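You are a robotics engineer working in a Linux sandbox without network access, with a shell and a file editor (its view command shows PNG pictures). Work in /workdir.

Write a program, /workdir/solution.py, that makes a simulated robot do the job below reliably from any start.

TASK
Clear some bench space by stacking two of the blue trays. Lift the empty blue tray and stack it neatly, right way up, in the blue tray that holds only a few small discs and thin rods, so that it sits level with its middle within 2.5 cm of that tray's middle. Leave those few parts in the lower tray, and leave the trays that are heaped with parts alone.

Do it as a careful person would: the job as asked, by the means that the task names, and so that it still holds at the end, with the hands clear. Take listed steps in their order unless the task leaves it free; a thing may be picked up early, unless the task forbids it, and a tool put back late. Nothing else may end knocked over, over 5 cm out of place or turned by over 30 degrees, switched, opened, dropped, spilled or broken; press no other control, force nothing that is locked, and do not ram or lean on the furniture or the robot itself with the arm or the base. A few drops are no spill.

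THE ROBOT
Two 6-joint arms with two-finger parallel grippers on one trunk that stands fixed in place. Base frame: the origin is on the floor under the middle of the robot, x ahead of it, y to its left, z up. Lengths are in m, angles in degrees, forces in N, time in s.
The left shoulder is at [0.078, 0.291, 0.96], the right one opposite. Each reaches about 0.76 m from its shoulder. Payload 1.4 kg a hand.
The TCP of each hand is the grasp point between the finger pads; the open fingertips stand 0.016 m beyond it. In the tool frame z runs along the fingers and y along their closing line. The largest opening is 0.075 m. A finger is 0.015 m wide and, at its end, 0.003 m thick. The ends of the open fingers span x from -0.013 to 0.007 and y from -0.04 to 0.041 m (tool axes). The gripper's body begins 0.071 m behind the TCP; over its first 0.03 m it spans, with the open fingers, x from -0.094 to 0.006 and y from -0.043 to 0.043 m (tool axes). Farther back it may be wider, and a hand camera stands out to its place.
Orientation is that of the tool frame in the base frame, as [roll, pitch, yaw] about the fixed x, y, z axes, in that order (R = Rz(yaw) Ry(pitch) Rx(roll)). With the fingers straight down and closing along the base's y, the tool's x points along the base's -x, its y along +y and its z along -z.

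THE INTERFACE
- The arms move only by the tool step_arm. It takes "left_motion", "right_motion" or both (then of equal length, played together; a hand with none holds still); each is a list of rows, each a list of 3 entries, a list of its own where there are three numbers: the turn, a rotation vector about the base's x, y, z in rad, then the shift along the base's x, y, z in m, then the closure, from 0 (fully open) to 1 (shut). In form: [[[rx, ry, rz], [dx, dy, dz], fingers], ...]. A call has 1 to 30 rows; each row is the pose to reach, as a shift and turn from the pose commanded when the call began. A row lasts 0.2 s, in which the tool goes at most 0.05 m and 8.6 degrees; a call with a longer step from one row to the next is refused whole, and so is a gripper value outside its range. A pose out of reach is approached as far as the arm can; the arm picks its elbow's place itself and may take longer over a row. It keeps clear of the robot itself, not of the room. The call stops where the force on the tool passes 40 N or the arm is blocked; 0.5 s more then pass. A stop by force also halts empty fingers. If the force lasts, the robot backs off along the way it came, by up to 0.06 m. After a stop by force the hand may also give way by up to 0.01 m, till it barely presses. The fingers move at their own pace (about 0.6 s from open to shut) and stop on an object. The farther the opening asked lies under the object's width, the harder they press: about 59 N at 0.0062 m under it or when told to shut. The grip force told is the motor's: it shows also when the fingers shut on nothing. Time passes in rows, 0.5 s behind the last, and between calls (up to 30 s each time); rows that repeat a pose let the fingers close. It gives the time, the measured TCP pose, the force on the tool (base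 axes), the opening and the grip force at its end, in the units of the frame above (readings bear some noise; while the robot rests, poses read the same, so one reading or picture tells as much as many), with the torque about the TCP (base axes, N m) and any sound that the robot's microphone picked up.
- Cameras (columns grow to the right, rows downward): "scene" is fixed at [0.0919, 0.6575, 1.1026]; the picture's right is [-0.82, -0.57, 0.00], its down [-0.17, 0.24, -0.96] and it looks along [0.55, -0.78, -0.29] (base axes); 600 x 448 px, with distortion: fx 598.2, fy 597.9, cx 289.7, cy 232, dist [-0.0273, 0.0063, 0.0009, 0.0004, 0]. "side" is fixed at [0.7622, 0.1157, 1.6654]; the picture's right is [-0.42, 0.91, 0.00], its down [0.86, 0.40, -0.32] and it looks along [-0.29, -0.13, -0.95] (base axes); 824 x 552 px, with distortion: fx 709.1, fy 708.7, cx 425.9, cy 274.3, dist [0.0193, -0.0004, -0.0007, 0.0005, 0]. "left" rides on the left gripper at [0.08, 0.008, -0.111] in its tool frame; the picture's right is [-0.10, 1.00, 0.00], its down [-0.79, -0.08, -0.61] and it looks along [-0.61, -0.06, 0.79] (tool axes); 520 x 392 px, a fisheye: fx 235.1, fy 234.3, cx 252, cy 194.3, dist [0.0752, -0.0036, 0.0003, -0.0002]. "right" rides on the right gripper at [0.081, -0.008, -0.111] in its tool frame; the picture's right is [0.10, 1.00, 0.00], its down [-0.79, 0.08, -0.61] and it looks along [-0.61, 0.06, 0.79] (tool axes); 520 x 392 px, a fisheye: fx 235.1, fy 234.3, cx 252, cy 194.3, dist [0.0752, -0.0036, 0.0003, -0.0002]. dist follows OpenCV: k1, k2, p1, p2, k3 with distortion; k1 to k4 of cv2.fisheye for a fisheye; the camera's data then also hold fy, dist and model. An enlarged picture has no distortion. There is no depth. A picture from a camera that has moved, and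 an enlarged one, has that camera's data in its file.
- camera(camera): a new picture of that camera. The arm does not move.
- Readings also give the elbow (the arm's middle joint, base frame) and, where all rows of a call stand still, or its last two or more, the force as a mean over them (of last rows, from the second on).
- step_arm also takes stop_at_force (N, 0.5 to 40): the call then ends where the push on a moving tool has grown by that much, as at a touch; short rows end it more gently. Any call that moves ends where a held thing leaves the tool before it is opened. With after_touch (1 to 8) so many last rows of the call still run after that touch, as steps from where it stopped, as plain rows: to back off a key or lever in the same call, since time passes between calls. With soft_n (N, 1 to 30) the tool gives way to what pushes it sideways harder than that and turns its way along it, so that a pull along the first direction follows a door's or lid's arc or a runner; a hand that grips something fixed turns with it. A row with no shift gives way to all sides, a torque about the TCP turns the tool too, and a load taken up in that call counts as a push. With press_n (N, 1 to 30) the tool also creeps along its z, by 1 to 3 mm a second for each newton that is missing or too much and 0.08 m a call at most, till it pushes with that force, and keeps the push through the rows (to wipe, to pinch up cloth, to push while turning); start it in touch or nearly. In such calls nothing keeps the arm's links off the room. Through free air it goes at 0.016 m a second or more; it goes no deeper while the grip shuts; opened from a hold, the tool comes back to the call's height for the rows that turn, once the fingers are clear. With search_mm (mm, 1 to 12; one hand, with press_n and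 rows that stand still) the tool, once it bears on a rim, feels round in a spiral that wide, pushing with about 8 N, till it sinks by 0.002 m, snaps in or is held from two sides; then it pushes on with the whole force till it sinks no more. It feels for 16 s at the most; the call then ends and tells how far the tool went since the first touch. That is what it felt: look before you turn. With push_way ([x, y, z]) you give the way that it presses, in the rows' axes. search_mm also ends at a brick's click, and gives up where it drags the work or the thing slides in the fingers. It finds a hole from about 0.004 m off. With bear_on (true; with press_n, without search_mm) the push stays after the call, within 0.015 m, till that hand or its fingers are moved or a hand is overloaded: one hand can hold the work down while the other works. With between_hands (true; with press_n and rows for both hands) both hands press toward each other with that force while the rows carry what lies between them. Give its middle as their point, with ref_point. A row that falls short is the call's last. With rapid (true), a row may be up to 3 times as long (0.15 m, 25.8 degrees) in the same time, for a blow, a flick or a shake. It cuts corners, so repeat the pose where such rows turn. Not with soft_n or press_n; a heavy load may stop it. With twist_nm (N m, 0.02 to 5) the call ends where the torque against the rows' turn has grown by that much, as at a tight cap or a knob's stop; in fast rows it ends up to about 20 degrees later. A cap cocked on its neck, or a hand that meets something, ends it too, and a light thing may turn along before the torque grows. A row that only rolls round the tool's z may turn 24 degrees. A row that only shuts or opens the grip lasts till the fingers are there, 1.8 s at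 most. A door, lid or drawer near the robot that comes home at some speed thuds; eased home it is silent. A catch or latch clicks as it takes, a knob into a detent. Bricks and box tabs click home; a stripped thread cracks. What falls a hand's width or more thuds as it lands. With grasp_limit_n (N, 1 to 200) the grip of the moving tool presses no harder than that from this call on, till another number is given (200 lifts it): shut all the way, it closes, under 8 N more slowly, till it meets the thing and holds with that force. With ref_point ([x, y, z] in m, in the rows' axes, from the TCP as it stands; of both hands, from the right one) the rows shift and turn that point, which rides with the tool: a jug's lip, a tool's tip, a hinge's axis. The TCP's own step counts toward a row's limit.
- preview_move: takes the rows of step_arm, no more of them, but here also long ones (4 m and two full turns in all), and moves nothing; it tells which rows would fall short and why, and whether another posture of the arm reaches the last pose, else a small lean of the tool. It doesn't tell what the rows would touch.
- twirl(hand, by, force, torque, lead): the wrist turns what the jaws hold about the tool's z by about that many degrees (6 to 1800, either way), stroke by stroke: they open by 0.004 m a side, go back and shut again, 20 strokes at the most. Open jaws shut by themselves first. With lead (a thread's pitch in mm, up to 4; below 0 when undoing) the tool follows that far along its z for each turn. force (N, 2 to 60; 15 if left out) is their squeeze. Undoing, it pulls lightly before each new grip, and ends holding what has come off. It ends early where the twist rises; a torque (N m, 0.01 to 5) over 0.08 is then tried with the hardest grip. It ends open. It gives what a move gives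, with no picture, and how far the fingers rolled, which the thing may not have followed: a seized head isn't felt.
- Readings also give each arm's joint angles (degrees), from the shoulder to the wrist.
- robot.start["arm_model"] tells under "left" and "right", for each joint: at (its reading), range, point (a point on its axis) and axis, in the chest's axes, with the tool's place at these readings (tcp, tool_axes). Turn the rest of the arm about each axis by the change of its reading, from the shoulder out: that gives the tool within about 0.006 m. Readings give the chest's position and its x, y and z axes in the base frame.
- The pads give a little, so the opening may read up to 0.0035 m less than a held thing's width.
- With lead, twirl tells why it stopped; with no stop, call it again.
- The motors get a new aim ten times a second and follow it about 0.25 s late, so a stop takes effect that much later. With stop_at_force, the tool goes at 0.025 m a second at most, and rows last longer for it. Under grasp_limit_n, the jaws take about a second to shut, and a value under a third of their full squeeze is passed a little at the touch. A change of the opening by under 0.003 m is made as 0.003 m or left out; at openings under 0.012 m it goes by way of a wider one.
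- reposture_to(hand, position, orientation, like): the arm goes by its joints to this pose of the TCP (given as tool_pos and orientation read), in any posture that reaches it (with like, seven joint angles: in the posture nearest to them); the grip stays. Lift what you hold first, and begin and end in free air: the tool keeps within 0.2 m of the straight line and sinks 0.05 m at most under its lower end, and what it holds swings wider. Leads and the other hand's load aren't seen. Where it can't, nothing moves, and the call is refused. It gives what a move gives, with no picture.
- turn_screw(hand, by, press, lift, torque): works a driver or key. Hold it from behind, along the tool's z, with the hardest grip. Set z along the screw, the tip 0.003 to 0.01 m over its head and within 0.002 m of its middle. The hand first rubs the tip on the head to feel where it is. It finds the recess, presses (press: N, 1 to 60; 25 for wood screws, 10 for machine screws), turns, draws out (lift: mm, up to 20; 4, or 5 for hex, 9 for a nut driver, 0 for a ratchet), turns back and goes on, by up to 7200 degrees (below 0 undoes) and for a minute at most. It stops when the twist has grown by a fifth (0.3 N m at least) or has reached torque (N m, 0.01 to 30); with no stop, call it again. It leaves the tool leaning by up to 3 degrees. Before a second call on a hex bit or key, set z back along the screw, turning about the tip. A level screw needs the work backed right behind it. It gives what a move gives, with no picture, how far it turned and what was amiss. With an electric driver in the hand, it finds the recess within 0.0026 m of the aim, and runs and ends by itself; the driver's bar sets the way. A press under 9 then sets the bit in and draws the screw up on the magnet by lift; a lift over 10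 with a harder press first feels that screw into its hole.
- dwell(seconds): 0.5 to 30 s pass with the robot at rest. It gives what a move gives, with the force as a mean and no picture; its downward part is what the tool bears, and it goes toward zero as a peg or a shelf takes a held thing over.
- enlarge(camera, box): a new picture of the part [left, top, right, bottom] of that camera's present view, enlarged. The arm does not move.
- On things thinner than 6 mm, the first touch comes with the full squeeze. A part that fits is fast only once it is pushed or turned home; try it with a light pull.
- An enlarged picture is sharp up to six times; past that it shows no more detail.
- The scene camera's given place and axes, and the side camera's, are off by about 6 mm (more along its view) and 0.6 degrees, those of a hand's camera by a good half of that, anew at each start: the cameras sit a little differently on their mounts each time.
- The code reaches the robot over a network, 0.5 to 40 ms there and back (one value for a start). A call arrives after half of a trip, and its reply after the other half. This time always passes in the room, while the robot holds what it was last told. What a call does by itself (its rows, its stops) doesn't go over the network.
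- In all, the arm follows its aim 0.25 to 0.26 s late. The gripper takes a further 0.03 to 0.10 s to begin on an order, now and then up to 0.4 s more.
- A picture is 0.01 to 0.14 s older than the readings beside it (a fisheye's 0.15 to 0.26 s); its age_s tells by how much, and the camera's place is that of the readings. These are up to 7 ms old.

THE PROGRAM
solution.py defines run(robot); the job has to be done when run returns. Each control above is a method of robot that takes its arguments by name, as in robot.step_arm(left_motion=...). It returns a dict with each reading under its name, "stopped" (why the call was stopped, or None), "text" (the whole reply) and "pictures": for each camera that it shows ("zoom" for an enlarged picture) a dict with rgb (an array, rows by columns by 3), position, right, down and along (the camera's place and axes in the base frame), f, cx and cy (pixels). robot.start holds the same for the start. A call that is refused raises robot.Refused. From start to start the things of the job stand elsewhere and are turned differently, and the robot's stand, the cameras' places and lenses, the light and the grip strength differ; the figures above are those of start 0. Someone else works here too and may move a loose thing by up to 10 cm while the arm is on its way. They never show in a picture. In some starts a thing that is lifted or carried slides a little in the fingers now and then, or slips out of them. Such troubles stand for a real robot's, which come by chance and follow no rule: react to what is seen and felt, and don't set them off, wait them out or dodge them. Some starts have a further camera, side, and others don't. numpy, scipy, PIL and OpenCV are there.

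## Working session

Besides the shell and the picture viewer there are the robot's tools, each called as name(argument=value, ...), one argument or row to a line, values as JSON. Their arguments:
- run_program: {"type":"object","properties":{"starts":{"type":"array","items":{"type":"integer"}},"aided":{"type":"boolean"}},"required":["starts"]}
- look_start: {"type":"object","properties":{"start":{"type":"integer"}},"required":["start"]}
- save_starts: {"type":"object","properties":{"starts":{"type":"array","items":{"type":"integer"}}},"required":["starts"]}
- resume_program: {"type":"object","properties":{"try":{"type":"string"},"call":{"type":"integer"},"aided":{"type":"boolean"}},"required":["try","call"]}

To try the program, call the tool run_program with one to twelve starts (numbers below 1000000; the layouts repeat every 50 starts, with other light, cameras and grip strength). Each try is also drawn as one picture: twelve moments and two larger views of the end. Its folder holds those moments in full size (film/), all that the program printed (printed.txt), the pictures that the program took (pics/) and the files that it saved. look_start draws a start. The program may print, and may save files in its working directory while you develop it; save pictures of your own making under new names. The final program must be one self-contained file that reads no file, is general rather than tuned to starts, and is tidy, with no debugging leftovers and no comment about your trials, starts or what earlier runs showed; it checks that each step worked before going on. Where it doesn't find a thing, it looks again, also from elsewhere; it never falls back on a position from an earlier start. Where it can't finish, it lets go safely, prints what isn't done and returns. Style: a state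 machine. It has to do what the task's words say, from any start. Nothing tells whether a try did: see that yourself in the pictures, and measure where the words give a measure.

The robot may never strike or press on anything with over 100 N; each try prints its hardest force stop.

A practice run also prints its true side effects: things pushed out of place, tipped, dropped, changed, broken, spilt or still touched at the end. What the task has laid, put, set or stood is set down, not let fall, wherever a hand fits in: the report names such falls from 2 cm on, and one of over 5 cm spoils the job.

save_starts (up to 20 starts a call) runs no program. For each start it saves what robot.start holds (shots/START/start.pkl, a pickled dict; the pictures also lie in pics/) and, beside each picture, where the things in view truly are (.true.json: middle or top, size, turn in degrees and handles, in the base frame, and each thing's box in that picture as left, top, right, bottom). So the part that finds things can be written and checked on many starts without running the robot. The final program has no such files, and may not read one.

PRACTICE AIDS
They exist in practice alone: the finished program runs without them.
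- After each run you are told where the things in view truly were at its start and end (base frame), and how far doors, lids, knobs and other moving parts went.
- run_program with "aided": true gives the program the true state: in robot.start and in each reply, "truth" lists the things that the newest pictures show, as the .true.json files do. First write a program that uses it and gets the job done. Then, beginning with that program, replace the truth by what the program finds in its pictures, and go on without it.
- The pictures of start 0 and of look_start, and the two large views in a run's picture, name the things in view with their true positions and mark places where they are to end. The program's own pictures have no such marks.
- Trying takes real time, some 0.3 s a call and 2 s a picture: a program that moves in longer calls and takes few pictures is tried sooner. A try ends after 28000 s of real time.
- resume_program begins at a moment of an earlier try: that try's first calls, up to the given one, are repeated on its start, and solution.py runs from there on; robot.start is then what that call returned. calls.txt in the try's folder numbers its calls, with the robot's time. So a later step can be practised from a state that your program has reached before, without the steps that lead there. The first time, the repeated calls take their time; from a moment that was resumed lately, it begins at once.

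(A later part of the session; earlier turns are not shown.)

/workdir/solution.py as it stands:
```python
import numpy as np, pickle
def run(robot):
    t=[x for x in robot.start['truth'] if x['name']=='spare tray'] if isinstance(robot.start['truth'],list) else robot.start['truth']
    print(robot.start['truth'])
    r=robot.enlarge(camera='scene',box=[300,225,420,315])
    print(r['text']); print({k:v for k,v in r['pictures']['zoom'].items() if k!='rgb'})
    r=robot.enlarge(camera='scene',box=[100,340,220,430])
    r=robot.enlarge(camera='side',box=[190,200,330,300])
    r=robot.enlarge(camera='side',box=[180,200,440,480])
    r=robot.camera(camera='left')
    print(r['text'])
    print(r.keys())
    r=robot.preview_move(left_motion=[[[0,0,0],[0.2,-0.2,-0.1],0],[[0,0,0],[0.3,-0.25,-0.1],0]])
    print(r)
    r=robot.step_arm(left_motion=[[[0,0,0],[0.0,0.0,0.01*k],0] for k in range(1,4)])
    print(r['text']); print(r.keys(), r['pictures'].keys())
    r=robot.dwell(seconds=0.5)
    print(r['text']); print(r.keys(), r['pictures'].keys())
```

```bash
cd /workdir; python3 -c "
import cv2,numpy as np
ims=[cv2.imread(f'runs/003_start0/pics/00{i}_zoom.png') for i in range(1,5)]
print([i.shape for i in ims])
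W=np.zeros((1120,1660,3),np.uint8)
for k,im in enumerate(ims):
    y,x=(k//2)*560,(k%2)*830
    W[y:y+im.shape[0],x:x+im.shape[1]]=im
cv2.imwrite('pics/z.png',W)
"
```

```text
[(447, 600, 3), (447, 600, 3), (549, 824, 3), (549, 824, 3)]
```

View /workdir/pics/z.png

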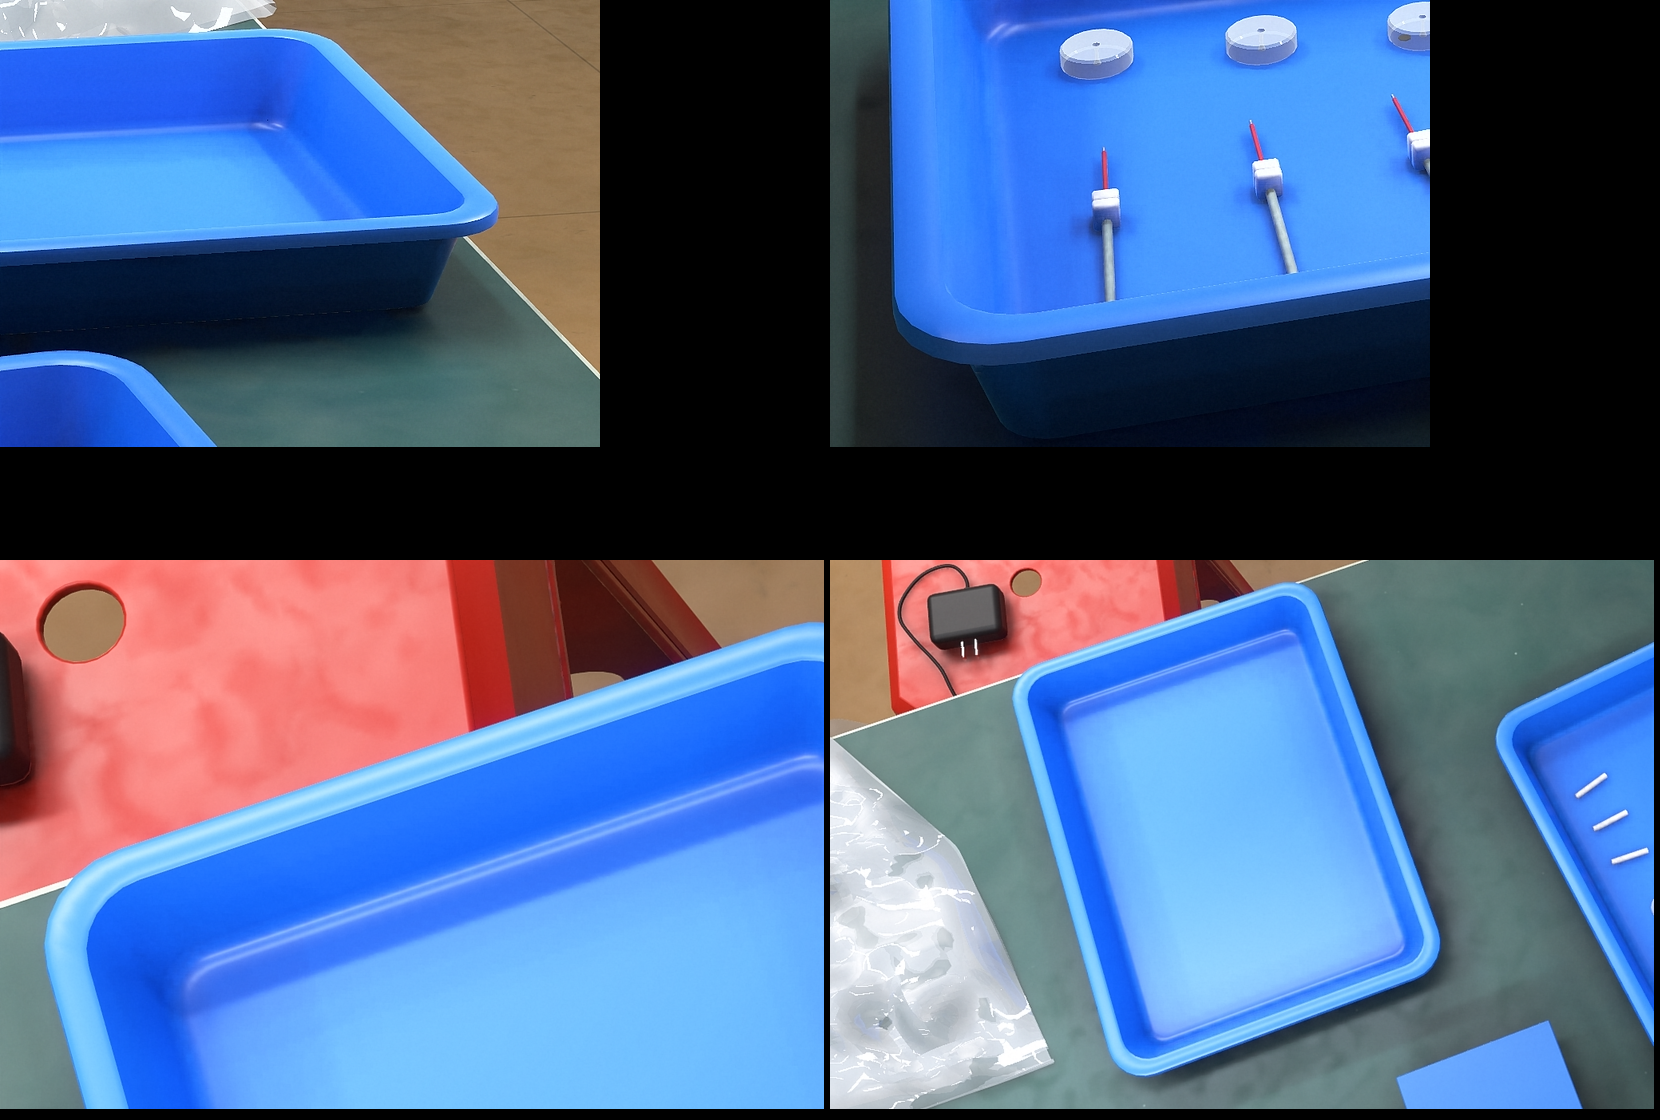

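View /workdir/runs/003_start0/film.png

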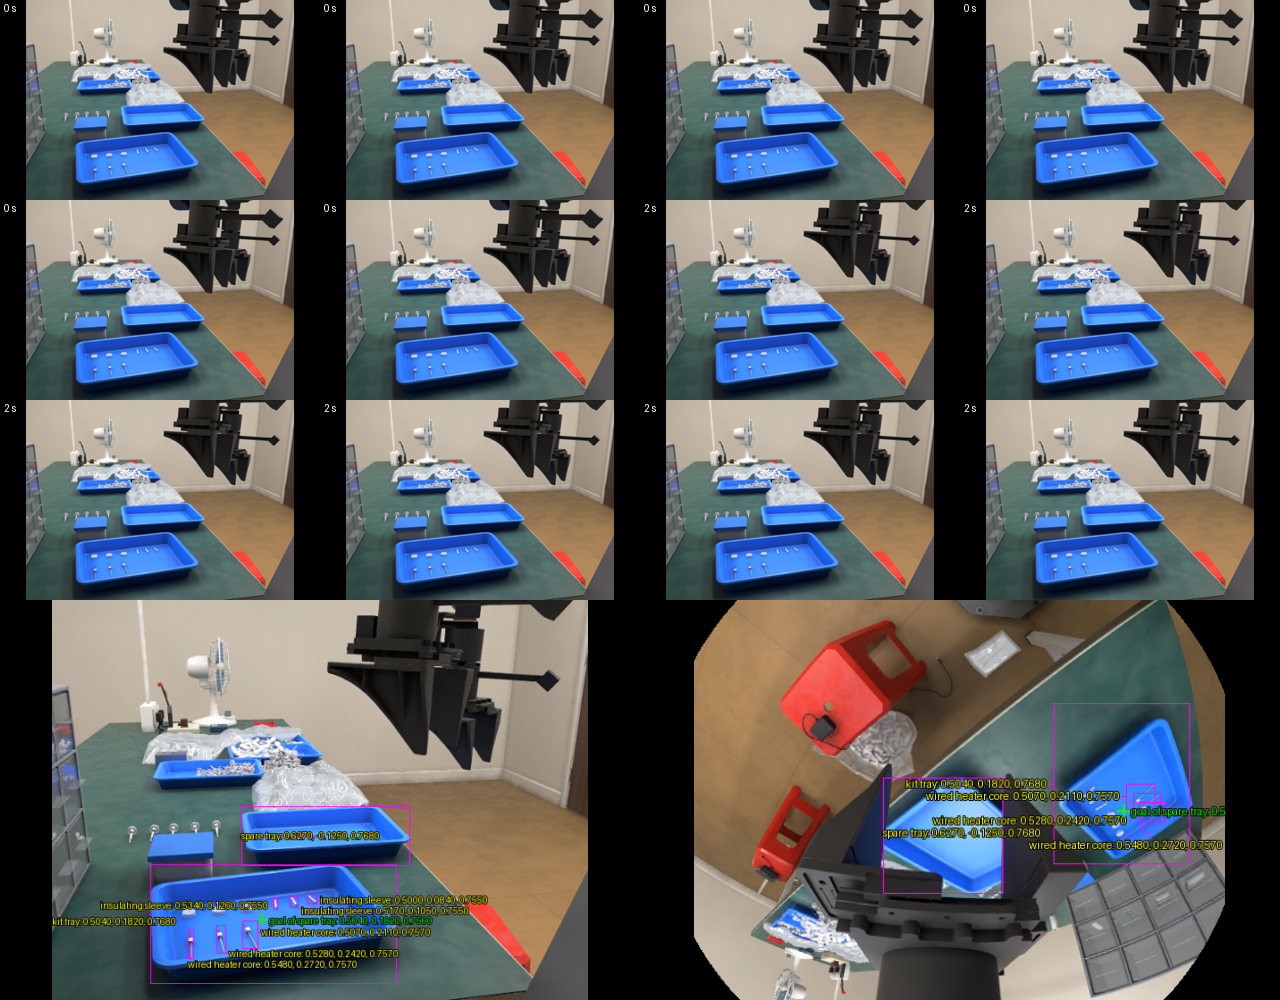

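```bash
cd /workdir; cat > kin.py <<'E'
import numpy as np
from scipy.spatial.transform import Rotation as Rot
def rv(v): return Rot.from_rotvec(v).as_matrix()
class Chain:
    def __init__(s, model, chest_p, chest_axes):
        A=np.array(chest_axes,float).T; p=np.array(chest_p,float)
        keep=[i for i,r in enumerate(model['range']) if r[1]>r[0]]
        s.keep=keep
        s.at=np.radians(np.array(model['at'])[keep])
        s.lo,s.hi=np.radians(np.array(model['range'])[keep]).T
        s.pt=np.array(model['point'])[keep]@A.T+p
        ax=np.array(model['axis'])[keep]@A.T; s.ax=ax/np.linalg.norm(ax,axis=1)[:,None]
        s.tcp=A@np.array(model['tcp'])+p
        s.R0=Rot.from_matrix(A@np.array(model['tool_axes']).T).as_matrix()
    def fk(s,q):
        q=np.atleast_2d(q); n=len(q)
        R=np.tile(np.eye(3),(n,1,1)); t=np.zeros((n,3)); P=[];Ax=[]
        for j in range(6):
            P.append(R@s.pt[j]+t); Ax.append(R@s.ax[j])
            Rj=rv((q[:,j]-s.at[j])[:,None]*s.ax[j])
            t=t+np.einsum('nij,nj->ni',R,s.pt[j]-Rj@s.pt[j]); R=R@Rj
        return R@s.tcp+t, R@s.R0, np.stack(P,1), np.stack(Ax,1)
E
python3 - <<'E'
import pickle,numpy as np
from kin import *
np.set_printoptions(precision=4,suppress=True)
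for i in [0,1]:
  s=pickle.load(open(f'shots/{i}/start.pkl','rb'))
  for h in ['left','right']:
    c=Chain(s['arm_model'][h],s['chest position'],s['chest axes'])
    p,R,P,A=c.fk(c.at); print(p,s[h+'_tool_pos']); 
    p,R,P,A=c.fk(np.radians([0,0,90,0,90,0])); print(h,p,R,P,A,sep='\n')
E
```

```text
[[0.2934 0.1621 0.9946]] [0.2936, 0.162, 0.9946]
left
[[0.5651 0.3001 1.24  ]]
[[[ 0.0002 -0.      1.    ]
  [ 0.      1.      0.    ]
  [-1.      0.      0.0002]]]
[[[0.0598 0.3001 0.9191]
  [0.0798 0.3001 0.96  ]
  [0.0798 0.3001 1.224 ]
  [0.3248 0.3001 1.284 ]
  [0.3988 0.3001 1.3235]
  [0.4341 0.3001 1.2841]]]
[[[ 0.      0.     -1.    ]
  [ 0.      1.      0.    ]
  [ 0.      1.      0.    ]
  [ 0.      1.      0.    ]
  [-0.0001  0.      1.    ]
  [-1.     -0.     -0.0002]]]
[[ 0.3571 -0.1646  0.9427]] [0.357, -0.1648, 0.9427]
right
[[ 0.5651 -0.3     1.2401]]
[[[ 0.0001  0.0001  1.    ]
  [-0.0001  1.     -0.0001]
  [-1.     -0.0001  0.0001]]]
[[[ 0.0598 -0.2999  0.9191]
  [ 0.0798 -0.2999  0.96  ]
  [ 0.0798 -0.2999  1.224 ]
  [ 0.3248 -0.2999  1.2841]
  [ 0.3988 -0.2999  1.3236]
  [ 0.4341 -0.3     1.2841]]]
[[[ 0.      0.      1.    ]
  [ 0.      1.      0.    ]
  [ 0.      1.     -0.    ]
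  [ 0.      1.      0.    ]
  [ 0.0001 -0.     -1.    ]
  [ 1.     -0.0001  0.0001]]]
[[0.3098 0.2424 0.9636]] [0.3098, 0.2421, 0.9638]
left
[[0.5653 0.3002 1.24  ]]
[[[ 0.0001 -0.      1.    ]
  [ 0.0001  1.      0.    ]
  [-1.      0.0001  0.0001]]]
[[[0.06   0.3002 0.919 ]
  [0.08   0.3002 0.9599]
  [0.08   0.3002 1.2239]
  [0.325  0.3002 1.284 ]
  [0.3991 0.3003 1.3235]
  [0.4343 0.3002 1.284 ]]]
[[[ 0.      0.     -1.    ]
  [-0.0001  1.      0.    ]
  [-0.0001  1.      0.    ]
  [-0.0001  1.     -0.    ]
  [-0.0001 -0.      1.    ]
  [-1.      0.     -0.0001]]]
[[ 0.2855 -0.4254  0.9798]] [0.2854, -0.4256, 0.9798]
right
[[ 0.5653 -0.2998  1.2398]]
[[[-0.0001  0.0001  1.    ]
  [ 0.0001  1.     -0.0001]
  [-1.      0.0001 -0.0001]]]
[[[ 0.06   -0.2998  0.919 ]
  [ 0.08   -0.2998  0.9599]
  [ 0.0799 -0.2998  1.2239]
  [ 0.325  -0.2998  1.2839]
  [ 0.3991 -0.2998  1.3234]
  [ 0.4343 -0.2998  1.2839]]]
[[[ 0.      0.      1.    ]
  [ 0.      1.      0.    ]
  [ 0.      1.     -0.    ]
  [ 0.      1.      0.    ]
  [-0.0001  0.     -1.    ]
  [ 1.     -0.0001 -0.0001]]]
```

```bash
cd /workdir; cat >> kin.py <<'E'

def ik(side, p, R):
    """analytic, batch. returns q (deg) [J1,J2,J4,J5,J6,J7] in left-hand sign convention and slack (m)"""
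    base=np.array([0.06,0.3 if side=='left' else -0.3,0.96])
    x,y,z=R[:,:,0],R[:,:,1],R[:,:,2]
    W=p-0.1663*z-0.044*x-base
    az=np.arctan2(W[:,1],W[:,0])
    er=np.stack([np.cos(az),np.sin(az),0*az],1); en=np.stack([-np.sin(az),np.cos(az),0*az],1)
    zr=(z*er).sum(1); zn=(z*en).sum(1); zz=z[:,2]
    q6=np.arcsin(np.clip(zn,-1,1)); ph=np.arctan2(-zz,zr)  # pitch down of link 5
    up=np.sin(ph)[:,None]*er+np.cos(ph)[:,None]*np.array([0,0,1.])
    yy=np.cross(up,z)
    q7=np.arctan2((-x*yy).sum(1),(-x*up).sum(1))
    r=np.hypot(W[:,0],W[:,1])-0.02-0.074*np.cos(ph); h=W[:,2]+0.074*np.sin(ph)
    D=np.hypot(r,h); L1,L2=0.264,0.2522
    c=np.clip((D*D-L1*L1-L2*L2)/(2*L1*L2),-1,1); e=np.arccos(c)
    q2=np.arctan2(r,h)-np.arctan2(L2*np.sin(e),L1+L2*np.cos(e))
    q4=e+np.arctan2(0.06,0.245)
    q5=ph-(q2+q4-np.pi/2)
    return np.degrees(np.stack([az,q2,q4,q5,q6,q7],1)), L1+L2-D
E
cat > ws.py <<'E'
import pickle, json, glob, numpy as np, itertools
from kin import *
def truth(i):
    T={}
    for f in glob.glob(f'shots/{i}/pics/*.true.json'):
        for t in json.load(open(f))['things']: T[t['name']]=t
    return T['spare tray'],T['kit tray']
def grasp(side,s,al,be,flip):
    n=np.array([[1,0,0],[0,1,0],[-1,0,0],[0,-1,0]][side],float); t=np.cross([0,0,1],n)
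    half=[0.1075,0.1425][side%2]
    al,be=np.radians([al,be])
    d=-n*np.sin(al)-np.array([0,0,1])*np.cos(al); c=n*np.cos(al)-np.array([0,0,1])*np.sin(al)
    y=c*flip; x=np.cross(y,d)
    R=np.stack([x,y,d],1)@rv([0,-be,0])
    return n*(half-0.005)+t*s, R
def margin(h,p,R):
    q,sl=ik(h,p,R)
    m=np.minimum.reduce([sl*1000,88-abs(q[:,3]),88-abs(q[:,4]),118-abs(q[:,5]),118-q[:,1]])
    return m
if __name__=='__main__':
  for als in [[16],[16,25],[35],[16,25,35,45]]:
    G=[(sd,s,al,be,f) for sd in range(4) for s in [-.03,0,.03] for al in als for be in [-15,0,15,30] for f in (1,-1)]
    gp,gR=map(np.array,zip(*[grasp(*g) for g in G]))
    print('ALPHA',als); out=[]
    for i in range(30):
        a,b=truth(i); best=(-999,)
        for h in ['left','right']:
            Ra=rv([0,0,np.radians(a['yaw'])]); pa=np.array(a['centre'][:2]+[0.786])
            m1=np.minimum(margin(h,gp@Ra.T+pa,Ra@gR),margin(h,gp@Ra.T+pa+[0,0,0.06],Ra@gR))
            for k in (0,180):
                Rb=rv([0,0,np.radians(b['yaw']+k)]); pb=np.array(b['centre'][:2]+[0.80])
                m2=np.minimum(margin(h,gp@Rb.T+pb,Rb@gR),margin(h,gp@Rb.T+pb+[0,0,0.05],Rb@gR))
                m=np.minimum(m1,m2); j=m.argmax()
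                if m[j]>best[0]: best=(round(m[j]),h[0],G[j],round((b['yaw']+k-a['yaw']+180)%360-180))
        print(i,best)
E
python3 - <<'E'
import pickle,numpy as np
from kin import *
np.set_printoptions(precision=2,suppress=True)
s=pickle.load(open(f'shots/0/start.pkl','rb'))
for h in ['left','right']:
    c=Chain(s['arm_model'][h],s['chest position'],s['chest axes'])
    p,R,P,A=c.fk(np.radians([[20,30,80,50,70,40]])); print(ik(h,p,R))
E
python3 ws.py | pr -4 -t -w 200 -l 31
```

```text
(array([[-20.  ,  29.96,  80.07,  49.97, -20.  ,  40.  ]]), array([0.08]))
(array([[ 20.01,  29.98,  80.04,  49.98,  19.99, -40.01]]), array([0.08]))
ALPHA [16]					  ALPHA [16, 25]				    ALPHA [35]					      ALPHA [16, 25, 35, 45]
0 (38, 'r', (1, 0, 16, 0, -1), 6)		  0 (41, 'r', (1, 0.03, 25, 0, -1), 6)		    0 (43, 'r', (1, 0, 35, -15, -1), 6)		      0 (44, 'l', (0, 0, 45, -15, 1), 6)
1 (22, 'l', (0, 0.03, 16, 0, -1), 85)		  1 (27, 'r', (0, 0.03, 25, 30, 1), 85)		    1 (37, 'r', (0, 0, 35, 30, 1), 85)		      1 (38, 'r', (0, -0.03, 45, 30, 1), 85)
2 (39, 'r', (1, 0.03, 16, 0, -1), 10)		  2 (45, 'l', (0, -0.03, 25, 0, 1), 10)		    2 (49, 'l', (0, -0.03, 35, -15, 1), 10)	      2 (49, 'l', (0, -0.03, 35, -15, 1), 10)
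3 (35, 'l', (0, 0, 16, 15, 1), -7)		  3 (44, 'l', (0, 0, 25, -15, 1), -7)		    3 (48, 'l', (0, -0.03, 35, -15, 1), -7)	      3 (48, 'l', (0, -0.03, 35, -15, 1), -7)
4 (-2, 'r', (0, 0, 16, 15, 1), 119)		  4 (32, 'l', (0, 0, 25, 30, 1), -61)		    4 (36, 'l', (0, 0, 35, 15, 1), -61)		      4 (36, 'l', (0, 0, 35, 15, 1), -61)
5 (54, 'r', (0, -0.03, 16, 30, 1), 75)		  5 (54, 'r', (0, -0.03, 25, 30, 1), 75)	    5 (52, 'r', (1, -0.03, 35, 30, -1), 75)	      5 (54, 'r', (0, -0.03, 25, 30, 1), 75)
6 (51, 'r', (0, 0.03, 16, 30, 1), 5)		  6 (51, 'r', (0, 0.03, 16, 30, 1), 5)		    6 (51, 'l', (0, 0, 35, -15, 1), 5)		      6 (51, 'l', (0, 0, 35, -15, 1), 5)
7 (42, 'l', (0, -0.03, 16, 30, 1), -6)		  7 (47, 'l', (0, 0, 25, 0, 1), -6)		    7 (49, 'l', (0, -0.03, 35, 0, 1), -6)	      7 (49, 'l', (0, -0.03, 35, 0, 1), -6)
8 (57, 'r', (0, 0.03, 16, 30, 1), 20)		  8 (60, 'r', (0, 0.03, 25, 30, 1), 20)		    8 (57, 'r', (1, 0.03, 35, 0, -1), 20)	      8 (60, 'r', (0, 0.03, 25, 30, 1), 20)
9 (42, 'r', (1, 0.03, 16, 30, -1), 14)		  9 (47, 'r', (1, 0, 25, 0, -1), 14)		    9 (49, 'r', (1, 0.03, 35, 0, -1), 14)	      9 (49, 'r', (1, 0.03, 35, 0, -1), 14)
10 (31, 'r', (0, 0.03, 16, 30, 1), -7)		  10 (38, 'l', (0, 0, 25, 15, 1), -7)		    10 (44, 'l', (0, -0.03, 35, 0, 1), -7)	      10 (44, 'l', (0, -0.03, 35, 0, 1), -7)
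11 (43, 'r', (1, -0.03, 16, 30, -1), 20)	  11 (49, 'r', (1, 0, 25, 15, -1), 20)		    11 (53, 'r', (1, 0, 35, 0, -1), 20)		      11 (53, 'r', (1, 0.03, 45, 0, -1), 20)
12 (41, 'r', (1, 0, 16, 0, -1), 4)		  12 (45, 'r', (1, 0.03, 25, 0, -1), 4)		    12 (46, 'r', (1, 0, 35, -15, -1), 4)	      12 (46, 'r', (1, 0, 35, -15, -1), 4)
13 (32, 'r', (0, 0, 16, 30, 1), 88)		  13 (32, 'r', (0, 0, 16, 30, 1), 88)		    13 (32, 'r', (0, 0, 35, 30, 1), 88)		      13 (32, 'r', (0, 0, 16, 30, 1), 88)
14 (40, 'l', (0, 0, 16, 30, 1), -11)		  14 (49, 'l', (0, -0.03, 25, 15, 1), -11)	    14 (52, 'l', (0, -0.03, 35, 0, 1), -11)	      14 (52, 'l', (0, -0.03, 35, 0, 1), -11)
15 (8, 'r', (1, 0.03, 16, -15, -1), -17)	  15 (38, 'l', (0, -0.03, 25, 30, 1), -17)	    15 (43, 'l', (0, -0.03, 35, 0, 1), -17)	      15 (43, 'l', (0, -0.03, 35, 0, 1), -17)
16 (33, 'r', (1, 0, 16, 0, -1), -1)		  16 (37, 'l', (0, 0, 25, 30, 1), -1)		    16 (43, 'l', (0, 0, 35, 0, 1), -1)		      16 (44, 'l', (0, -0.03, 45, 0, 1), -1)
17 (41, 'l', (0, -0.03, 16, 15, 1), 0)		  17 (47, 'l', (0, -0.03, 25, 0, 1), 0)		    17 (49, 'l', (0, 0, 35, -15, 1), 0)		      17 (49, 'l', (0, 0, 35, -15, 1), 0)
18 (18, 'l', (0, 0.03, 16, 30, 1), -28)		  18 (41, 'l', (0, -0.03, 25, 15, 1), -28)	    18 (41, 'l', (0, -0.03, 35, 15, 1), -28)	      18 (41, 'l', (0, -0.03, 25, 15, 1), -28)
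19 (37, 'r', (1, 0, 16, 15, -1), -1)		  19 (41, 'r', (1, 0.03, 25, 15, -1), -1)	    19 (42, 'r', (1, 0, 35, 0, -1), -1)		      19 (42, 'r', (1, 0.03, 45, 0, -1), -1)
20 (23, 'r', (1, 0.03, 16, 0, -1), -11)		  20 (26, 'l', (0, 0.03, 25, 30, 1), -11)	    20 (42, 'l', (0, 0, 35, 0, 1), -11)		      20 (43, 'l', (0, -0.03, 45, 0, 1), -11)
21 (47, 'r', (1, 0.03, 16, 15, -1), 15)		  21 (49, 'r', (1, 0, 25, 0, -1), 15)		    21 (52, 'l', (0, 0.03, 35, -15, 1), 15)	      21 (52, 'l', (0, 0.03, 35, -15, 1), 15)
22 (34, 'l', (0, -0.03, 16, 30, 1), -33)	  22 (44, 'l', (0, -0.03, 25, 0, 1), -33)	    22 (44, 'l', (0, -0.03, 35, 0, 1), -33)	      22 (44, 'l', (0, -0.03, 35, 0, 1), -33)
23 (49, 'r', (0, 0.03, 16, 30, 1), 3)		  23 (49, 'r', (0, 0.03, 16, 30, 1), 3)		    23 (49, 'l', (0, 0, 35, -15, 1), 3)		      23 (49, 'l', (0, 0, 35, -15, 1), 3)
24 (47, 'l', (0, -0.03, 16, 15, 1), 32)		  24 (51, 'l', (0, -0.03, 25, 0, 1), 32)	    24 (53, 'l', (0, 0, 35, -15, 1), 32)	      24 (54, 'r', (1, 0, 45, 0, -1), 32)
25 (42, 'r', (0, 0.03, 16, 30, 1), -13)		  25 (42, 'r', (0, 0.03, 16, 30, 1), -13)	    25 (44, 'l', (0, -0.03, 35, 0, 1), -13)	      25 (44, 'l', (0, -0.03, 35, 0, 1), -13)
26 (61, 'r', (0, 0.03, 16, 30, 1), 24)		  26 (64, 'r', (0, 0.03, 25, 30, 1), 24)	    26 (56, 'r', (1, 0.03, 35, 0, -1), 24)	      26 (64, 'r', (0, 0.03, 25, 30, 1), 24)
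27 (2, 'l', (0, 0, 16, 30, 1), -57)		  27 (35, 'l', (0, 0, 25, 15, 1), -57)		    27 (35, 'l', (0, 0, 35, 15, 1), -57)	      27 (35, 'l', (0, 0, 25, 15, 1), -57)
28 (53, 'r', (0, 0.03, 16, 30, 1), 21)		  28 (53, 'r', (0, 0.03, 16, 30, 1), 21)	    28 (53, 'r', (1, 0.03, 35, -15, -1), 21)	      28 (53, 'r', (0, 0.03, 16, 30, 1), 21)
29 (37, 'r', (1, 0.03, 16, 0, -1), 7)		  29 (42, 'l', (0, -0.03, 25, 15, 1), 7)	    29 (45, 'l', (0, 0, 35, -15, 1), 7)		      29 (45, 'l', (0, 0, 35, -15, 1), 7)
```

```bash
cd /workdir; cat > exp_head.py <<'E'
import numpy as np, pickle
np.set_printoptions(precision=4,suppress=True,linewidth=200)
E
cat kin.py >> exp_head.py; cat >> exp_head.py <<'E'
def grasp(side,s,al,be,flip,depth):
    n=np.array([[1,0,0],[0,1,0],[-1,0,0],[0,-1,0]][side],float); t=np.cross([0,0,1],n)
    half=[0.1075,0.1425][side%2]
    al,be=np.radians([al,be])
    d=-n*np.sin(al)-np.array([0,0,1])*np.cos(al); c=n*np.cos(al)-np.array([0,0,1])*np.sin(al)
    y=c*flip; x=np.cross(y,d)
    R=np.stack([x,y,d],1)@rv([0,-be,0])
    tip=n*(half-0.009)+t*s+0.0045*c+depth*d
    return tip-0.016*R[:,2], R
class Arm:
    def __init__(s,robot,h):
        s.robot=robot; s.h=h; s.take(robot.start); s.f=0
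        s.chain=Chain(robot.start['arm_model'][h],robot.start['chest position'],robot.start['chest axes'])
    def take(s,r):
        s.r=r; h=s.h
        s.p=np.array(r[h+'_tool_pos']); s.R=Rot.from_euler('xyz',r[h+'_orientation'],degrees=True).as_matrix()
    def rows(s,poses,f=None,**kw):
        f=s.f if f is None else f; s.f=f
        rows=[[list(map(float,Rot.from_matrix(R@s.R.T).as_rotvec())),list(map(float,p-s.p)),float(f)] for p,R in poses]
        r=s.robot.step_arm(**{s.h+'_motion':rows},**kw); s.take(r)
        print('  move',s.h,'err',(s.p-poses[-1][0])*1000,np.degrees(Rot.from_matrix(s.R@poses[-1][1].T).as_rotvec()).round(1),'F',r[s.h+'_ft_force'],r[s.h+'_torque'],'w',r[s.h+'_gripper_width'],r[s.h+'_gripper_force'],r['stopped'],r['time_s'])
        return r
    def to(s,p,R,f=None,step=0.03,**kw):
        w=Rot.from_matrix(R@s.R.T).as_rotvec()
        n=int(min(29,max(1,np.ceil(np.linalg.norm(p-s.p)/step),np.ceil(np.linalg.norm(w)/0.1))))
        poses=[(s.p+(p-s.p)*k/n,rv(w*k/n)@s.R) for k in range(1,n+1)]
        return s.rows(poses+poses[-1:],f,**kw)
    def grip(s,f,**kw): return s.rows([(s.p,s.R)]*4,f,**kw)
def tr(r,name='spare tray'):
    return [x for x in r['truth'] if x['name']==name][0]
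E
cat exp_head.py > solution.py; cat >> solution.py <<'E'
def run(robot):
    L=Arm(robot,'left'); Rr=Arm(robot,'right')
    t=tr(robot.start)
    for al,depth in [(16,.016),(25,.016),(35,.016),(35,.022),(25,.022),(45,.016)]:
        print('TRIAL',al,depth,t)
        Ra=rv([0,0,np.radians(t['yaw'])]); pa=np.array(t['centre'][:2]+[0.786])
        gp,gR=grasp(0,0,al,15,1,depth); p,R=pa+Ra@gp,Ra@gR
        L.to(p-0.05*R[:,2]+[0,0,0.01],R,0.5); L.to(p-0.05*R[:,2]+[0,0,0.01],R)
        robot.camera(camera='left')
        L.to(p,R,step=0.015); L.to(p,R)
        robot.camera(camera='left')
        L.grip(1)
        r=robot.camera(camera='left'); print('closed',tr(r))
        p0,R0=L.p,L.R
        L.to(p0+[0,0,0.06],R0,step=0.01)
        r=robot.camera(camera='left'); print('lifted',tr(r))
        r=robot.camera(camera='scene')
        r=robot.dwell(seconds=5); L.take(r)
        r=robot.camera(camera='side'); print('later',tr(r))
        L.to(p0,R0,step=0.01)
        L.grip(0.7)
        L.to(p-0.05*R[:,2]+[0,0,0.01],R,step=0.015)
        r=robot.camera(camera='side'); t=tr(r)
E
```

```text
(no output)
```

run_program(
  starts=[2,17],
  aided=true,
)

```text
start 2: the program ran to its end; ended at 111 s after 102 calls; force stops 0; side effects: none; picture: runs/004_start2/film.png
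truly, at the start (base frame, m): spare tray middle [0.58, -0.102, 0.768], turned 135.0 degrees; kit tray middle [0.457, 0.23, 0.768], turned -35.0 degrees; wired heater core middle [0.459, 0.259, 0.757], turned 60.0 degrees; insulating sleeve middle [0.46, 0.132, 0.755], turned 65.0 degrees; insulating sleeve middle [0.475, 0.154, 0.755], turned 56.0 degrees; insulating sleeve middle [0.491, 0.176, 0.755], turned 47.0 degrees; wired heater core middle [0.478, 0.291, 0.757], turned 56.0 degrees; wired heater core middle [0.496, 0.323, 0.757], turned 52.0 degrees; plastic shell middle [0.669, 0.45, 0.869], turned 45.0 degrees; disc tub lid middle [0.728, 0.12, 0.798], turned -45.0 degrees; fibre wick middle [0.738, 0.383, 0.867], turned 45.0 degrees; disc tub middle [0.728, 0.12, 0.775], turned -45.0 degrees; plastic shell middle [0.69, 0.472, 0.869], turned 49.0 degrees
truly, at the end (base frame, m): spare tray middle [0.574, -0.153, 0.768], turned 104.0 degrees; kit tray middle [0.457, 0.23, 0.768], turned -35.0 degrees; insulating sleeve middle [0.46, 0.132, 0.755], turned 65.0 degrees; insulating sleeve middle [0.475, 0.154, 0.755], turned 56.0 degrees; insulating sleeve middle [0.491, 0.176, 0.755], turned 47.0 degrees; burnt silicone disc middle [0.51, 0.211, 0.756], turned 45.0 degrees; disc tub lid middle [0.728, 0.12, 0.798], turned -45.0 degrees; disc tub middle [0.728, 0.12, 0.775], turned -45.0 degrees; silicone disc middle [0.537, 0.241, 0.756], turned 5.0 degrees; wired heater core middle [0.459, 0.259, 0.757], turned 60.0 degrees; silicone disc middle [0.563, 0.272, 0.756], turned -35.0 degrees; wired heater core middle [0.478, 0.291, 0.757], turned 56.0 degrees; finished heater unit middle [0.835, -0.061, 0.757], turned 45.0 degrees; finished heater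 unit middle [0.862, -0.031, 0.757], turned 49.0 degrees; wired heater core middle [0.496, 0.323, 0.757], turned 52.0 degrees; finished heater unit middle [0.892, 0.001, 0.757], turned 42.0 degrees
285, 0.036], 'yaw': 113.0, 'tilt': 1, 'foot_top_z': [0.749, 0.79]}
  move left err [-10.2   8.4 -31.5] [ 2.8  3.1 -0.3] F [1.4, -1.1, -2.6] [0.01, -0.03, 0.03] w 0.0086 58.0 None 82.5
lifted {'name': 'spare tray', 'centre': [0.569, -0.129, 0.782], 'size': [0.215, 0.285, 0.036], 'yaw': 112.0, 'tilt': 8, 'foot_top_z': [0.747, 0.817]}
later {'name': 'spare tray', 'centre': [0.569, -0.129, 0.783], 'size': [0.215, 0.285, 0.036], 'yaw': 112.0, 'tilt': 9, 'foot_top_z': [0.747, 0.818]}
  move left err [ 3.2 -2.4 19.3] [-0.7 -1.4 -0.6] F [0.2, -0.3, 0.6] [-0.02, 0.13, -0.04] w 0.0085 57.9 None 89.5
  move left err [ 0.2 -0.1  0. ] [-0.1  0.1  0.3] F [0.8, -0.4, 1.0] [0.04, 0.07, -0.05] w 0.0225 0.2 None 91.0
  move left err [ 3.4556 -2.2676 -5.6376] [-0.5 -0.6  0.2] F [10.0, -6.0, -2.0] [-0.01, -0.03, 0.0] w 0.0225 0.0 None 92.6
TRIAL 45 0.016 {'name': 'spare tray', 'centre': [0.581, -0.14, 0.768], 'size': [0.215, 0.285, 0.036], 'yaw': 112.0, 'tilt': 0, 'foot_top_z': [0.75, 0.786]}
  move left err [-2.9224 -1.5853 -1.3831] [ 0.8  0.4 -0.3] F [3.1, -3.3, -1.5] [0.06, 0.0, 0.02] w 0.0374 0.1 None 94.1
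  move left err [-0.5224  0.0147  0.2169] [ 0.1 -0.4  0.1] F [2.9, -2.1, -1.8] [0.03, 0.02, 0.04] w 0.0374 0.1 None 95.0
  move left err [ 2.5859  4.4308 10.1675] [-0.8 -0.7 -0. ] F [-3.8, 3.6, 0.8] [0.05, 0.03, -0.05] w 0.0374 0.1 None 96.5
  move left err [ 0.3859 -1.8692  2.3675] [-0.4 -0.3 -0.2] F [-5.5, 3.6, 2.3] [-0.01, -0.03, -0.03] w 0.0374 0.1 None 97.4
  move left err [ 1.3 -1.6  1.2] [ 0.1 -0.5  0.3] F [-2.1, 1.3, 1.2] [0.09, -0.02, -0.04] w 0.0088 57.7 None 99.0
closed {'name': 'spare tray', 'centre': [0.571, -0.146, 0.796], 'size': [0.215, 0.285, 0.036], 'yaw': 105.0, 'tilt': 17, 'foot_top_z': [0.745, 0.848]}
  move left err [-12.1   8.  -32.2] [2.6 3.7 0.1] F [-0.6, 1.3, -3.6] [0.03, -0.01, -0.08] w 0.0087 57.8 None 101.1
lifted {'name': 'spare tray', 'centre': [0.558, -0.138, 0.811], 'size': [0.215, 0.285, 0.036], 'yaw': 106.0, 'tilt': 11, 'foot_top_z': [0.762, 0.86]}
later {'name': 'spare tray', 'centre': [0.558, -0.139, 0.812], 'size': [0.215, 0.285, 0.036], 'yaw': 106.0, 'tilt': 11, 'foot_top_z': [0.763, 0.86]}
  move left err [ 5.2 -1.7 17.4] [-0.4 -0.8  0.3] F [-0.5, 0.7, 0.9] [0.19, 0.05, -0.03] w 0.0087 58.4 None 108.1
  move left err [ 1.3 -1.3  2.5] [-0.5 -0.6 -0.4] F [-2.2, 0.2, 0.8] [0.13, 0.04, 0.03] w 0.0227 0.6 None 109.4
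  move left err [ 2.7776 -6.0853 -0.7831] [-1.2 -0.7  0.2] F [4.4, -2.8, -1.7] [0.02, 0.0, 0.02] w 0.0227 0.1 None 110.9

start 17: the program ran to its end; ended at 113 s after 102 calls; force stops 0; side effects: none; picture: runs/004_start17/film.png
truly, at the start (base frame, m): spare tray middle [0.578, -0.074, 0.768], turned 135.0 degrees; kit tray middle [0.421, 0.224, 0.768], turned -45.0 degrees; insulating sleeve middle [0.406, 0.127, 0.755], turned 55.0 degrees; insulating sleeve middle [0.425, 0.146, 0.755], turned 46.0 degrees; wired heater core middle [0.427, 0.253, 0.757], turned 50.0 degrees; insulating sleeve middle [0.444, 0.165, 0.755], turned 37.0 degrees; wired heater core middle [0.451, 0.281, 0.757], turned 46.0 degrees; wired heater core middle [0.475, 0.309, 0.757], turned 42.0 degrees; disc tub lid middle [0.728, 0.191, 0.798], turned -45.0 degrees; disc tub middle [0.728, 0.191, 0.775], turned -45.0 degrees
truly, at the end (base frame, m): spare tray middle [0.634, -0.048, 0.768], turned 146.0 degrees; kit tray middle [0.421, 0.224, 0.768], turned -45.0 degrees; insulating sleeve middle [0.406, 0.127, 0.755], turned 55.0 degrees; insulating sleeve middle [0.425, 0.146, 0.755], turned 46.0 degrees; insulating sleeve middle [0.444, 0.165, 0.755], turned 37.0 degrees; burnt silicone disc middle [0.469, 0.196, 0.756], turned 35.0 degrees; wired heater core middle [0.427, 0.253, 0.757], turned 50.0 degrees; disc tub lid middle [0.728, 0.191, 0.798], turned -45.0 degrees; wired heater core middle [0.451, 0.281, 0.757], turned 46.0 degrees; disc tub middle [0.728, 0.191, 0.775], turned -45.0 degrees; wired heater core middle [0.475, 0.309, 0.757], turned 42.0 degrees; finished heater unit middle [0.835, 0.009, 0.757], turned 45.0 degrees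; finished heater unit middle [0.862, 0.04, 0.757], turned 49.0 degrees; finished heater unit middle [0.892, 0.072, 0.757], turned 42.0 degrees; finished heater unit middle [0.917, 0.1, 0.757], turned 44.0 degrees
ze': [0.215, 0.285, 0.036], 'yaw': 142.0, 'tilt': 0, 'foot_top_z': [0.75, 0.787]}
  move left err [-10.9   7.2 -26.4] [ 2.1  3.2 -0.1] F [0.5, 0.8, -3.2] [0.05, 0.02, 0.0] w 0.0087 55.6 None 83.7
lifted {'name': 'spare tray', 'centre': [0.6, -0.066, 0.791], 'size': [0.215, 0.285, 0.036], 'yaw': 143.0, 'tilt': 6, 'foot_top_z': [0.76, 0.822]}
later {'name': 'spare tray', 'centre': [0.601, -0.066, 0.791], 'size': [0.215, 0.285, 0.036], 'yaw': 143.0, 'tilt': 6, 'foot_top_z': [0.76, 0.822]}
  move left err [ 3.1 -2.3 18. ] [-0.6 -0.9  0. ] F [-1.1, -0.1, 0.0] [0.09, 0.1, -0.03] w 0.0087 56.0 None 90.8
  move left err [ 1.2 -0.8  0.8] [-0.2 -0.2  0.1] F [-1.0, 0.7, 0.4] [0.08, 0.09, -0.04] w 0.0228 0.6 None 92.3
  move left err [ 7.881  -4.0836 -4.1376] [-1.2 -1.4 -0.1] F [5.0, -3.0, -1.2] [-0.04, -0.01, -0.03] w 0.0228 0.0 None 93.9
TRIAL 45 0.016 {'name': 'spare tray', 'centre': [0.616, -0.075, 0.768], 'size': [0.215, 0.285, 0.036], 'yaw': 143.0, 'tilt': 0, 'foot_top_z': [0.75, 0.786]}
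  move left err [-2.5469  1.3282 -0.5831] [1.  1.2 0. ] F [4.3, -2.3, -1.6] [0.03, 0.05, -0.06] w 0.0377 0.0 None 95.5
  move left err [ 0.2531 -0.5718  3.7169] [-0.6 -0.5  0.3] F [1.6, -1.8, -1.1] [0.01, -0.02, 0.0] w 0.0377 0.0 None 96.4
  move left err [-2.8089 -0.5545  3.9675] [-0.1 -0.5 -0.1] F [-4.1, 1.5, 2.0] [0.02, -0.03, 0.06] w 0.0377 0.2 None 97.9
  move left err [-0.4089 -0.0545  1.7675] [-0.4 -0.2 -0.3] F [-3.3, 1.9, 1.4] [0.0, -0.09, 0.04] w 0.0377 0.0 None 98.9
  move left err [-1.7  1.5 -4.6] [0.5 0.6 0.1] F [-3.9, 2.9, 1.2] [0.02, 0.09, 0.0] w 0.0088 55.7 None 100.4
closed {'name': 'spare tray', 'centre': [0.627, -0.047, 0.79], 'size': [0.215, 0.285, 0.036], 'yaw': 146.0, 'tilt': 14, 'foot_top_z': [0.746, 0.835]}
  move left err [ -7.    4.7 -22.1] [ 1.6  2.6 -0. ] F [-1.6, 0.4, -4.1] [-0.05, 0.08, 0.0] w 0.0087 56.1 None 102.4
lifted {'name': 'spare tray', 'centre': [0.62, -0.042, 0.816], 'size': [0.215, 0.285, 0.036], 'yaw': 146.0, 'tilt': 8, 'foot_top_z': [0.783, 0.849]}
later {'name': 'spare tray', 'centre': [0.621, -0.042, 0.816], 'size': [0.215, 0.285, 0.036], 'yaw': 146.0, 'tilt': 8, 'foot_top_z': [0.784, 0.849]}
  move left err [ 3.5 -2.2 16.7] [-0.7 -1.1 -0. ] F [-3.5, 1.9, 0.6] [0.08, 0.06, -0.02] w 0.0087 55.7 None 109.6
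  move left err [0.5 0.3 0.1] [ 0.  -0.1  0.2] F [-0.4, 1.2, 0.8] [0.08, 0.09, -0.03] w 0.0228 0.5 None 111.2
  move left err [ 8.0531 -1.6718  0.5169] [-1.1 -1.4 -0.3] F [3.6, -1.9, -1.4] [-0.03, 0.01, -0.03] w 0.0226 0.2 None 112.7
```

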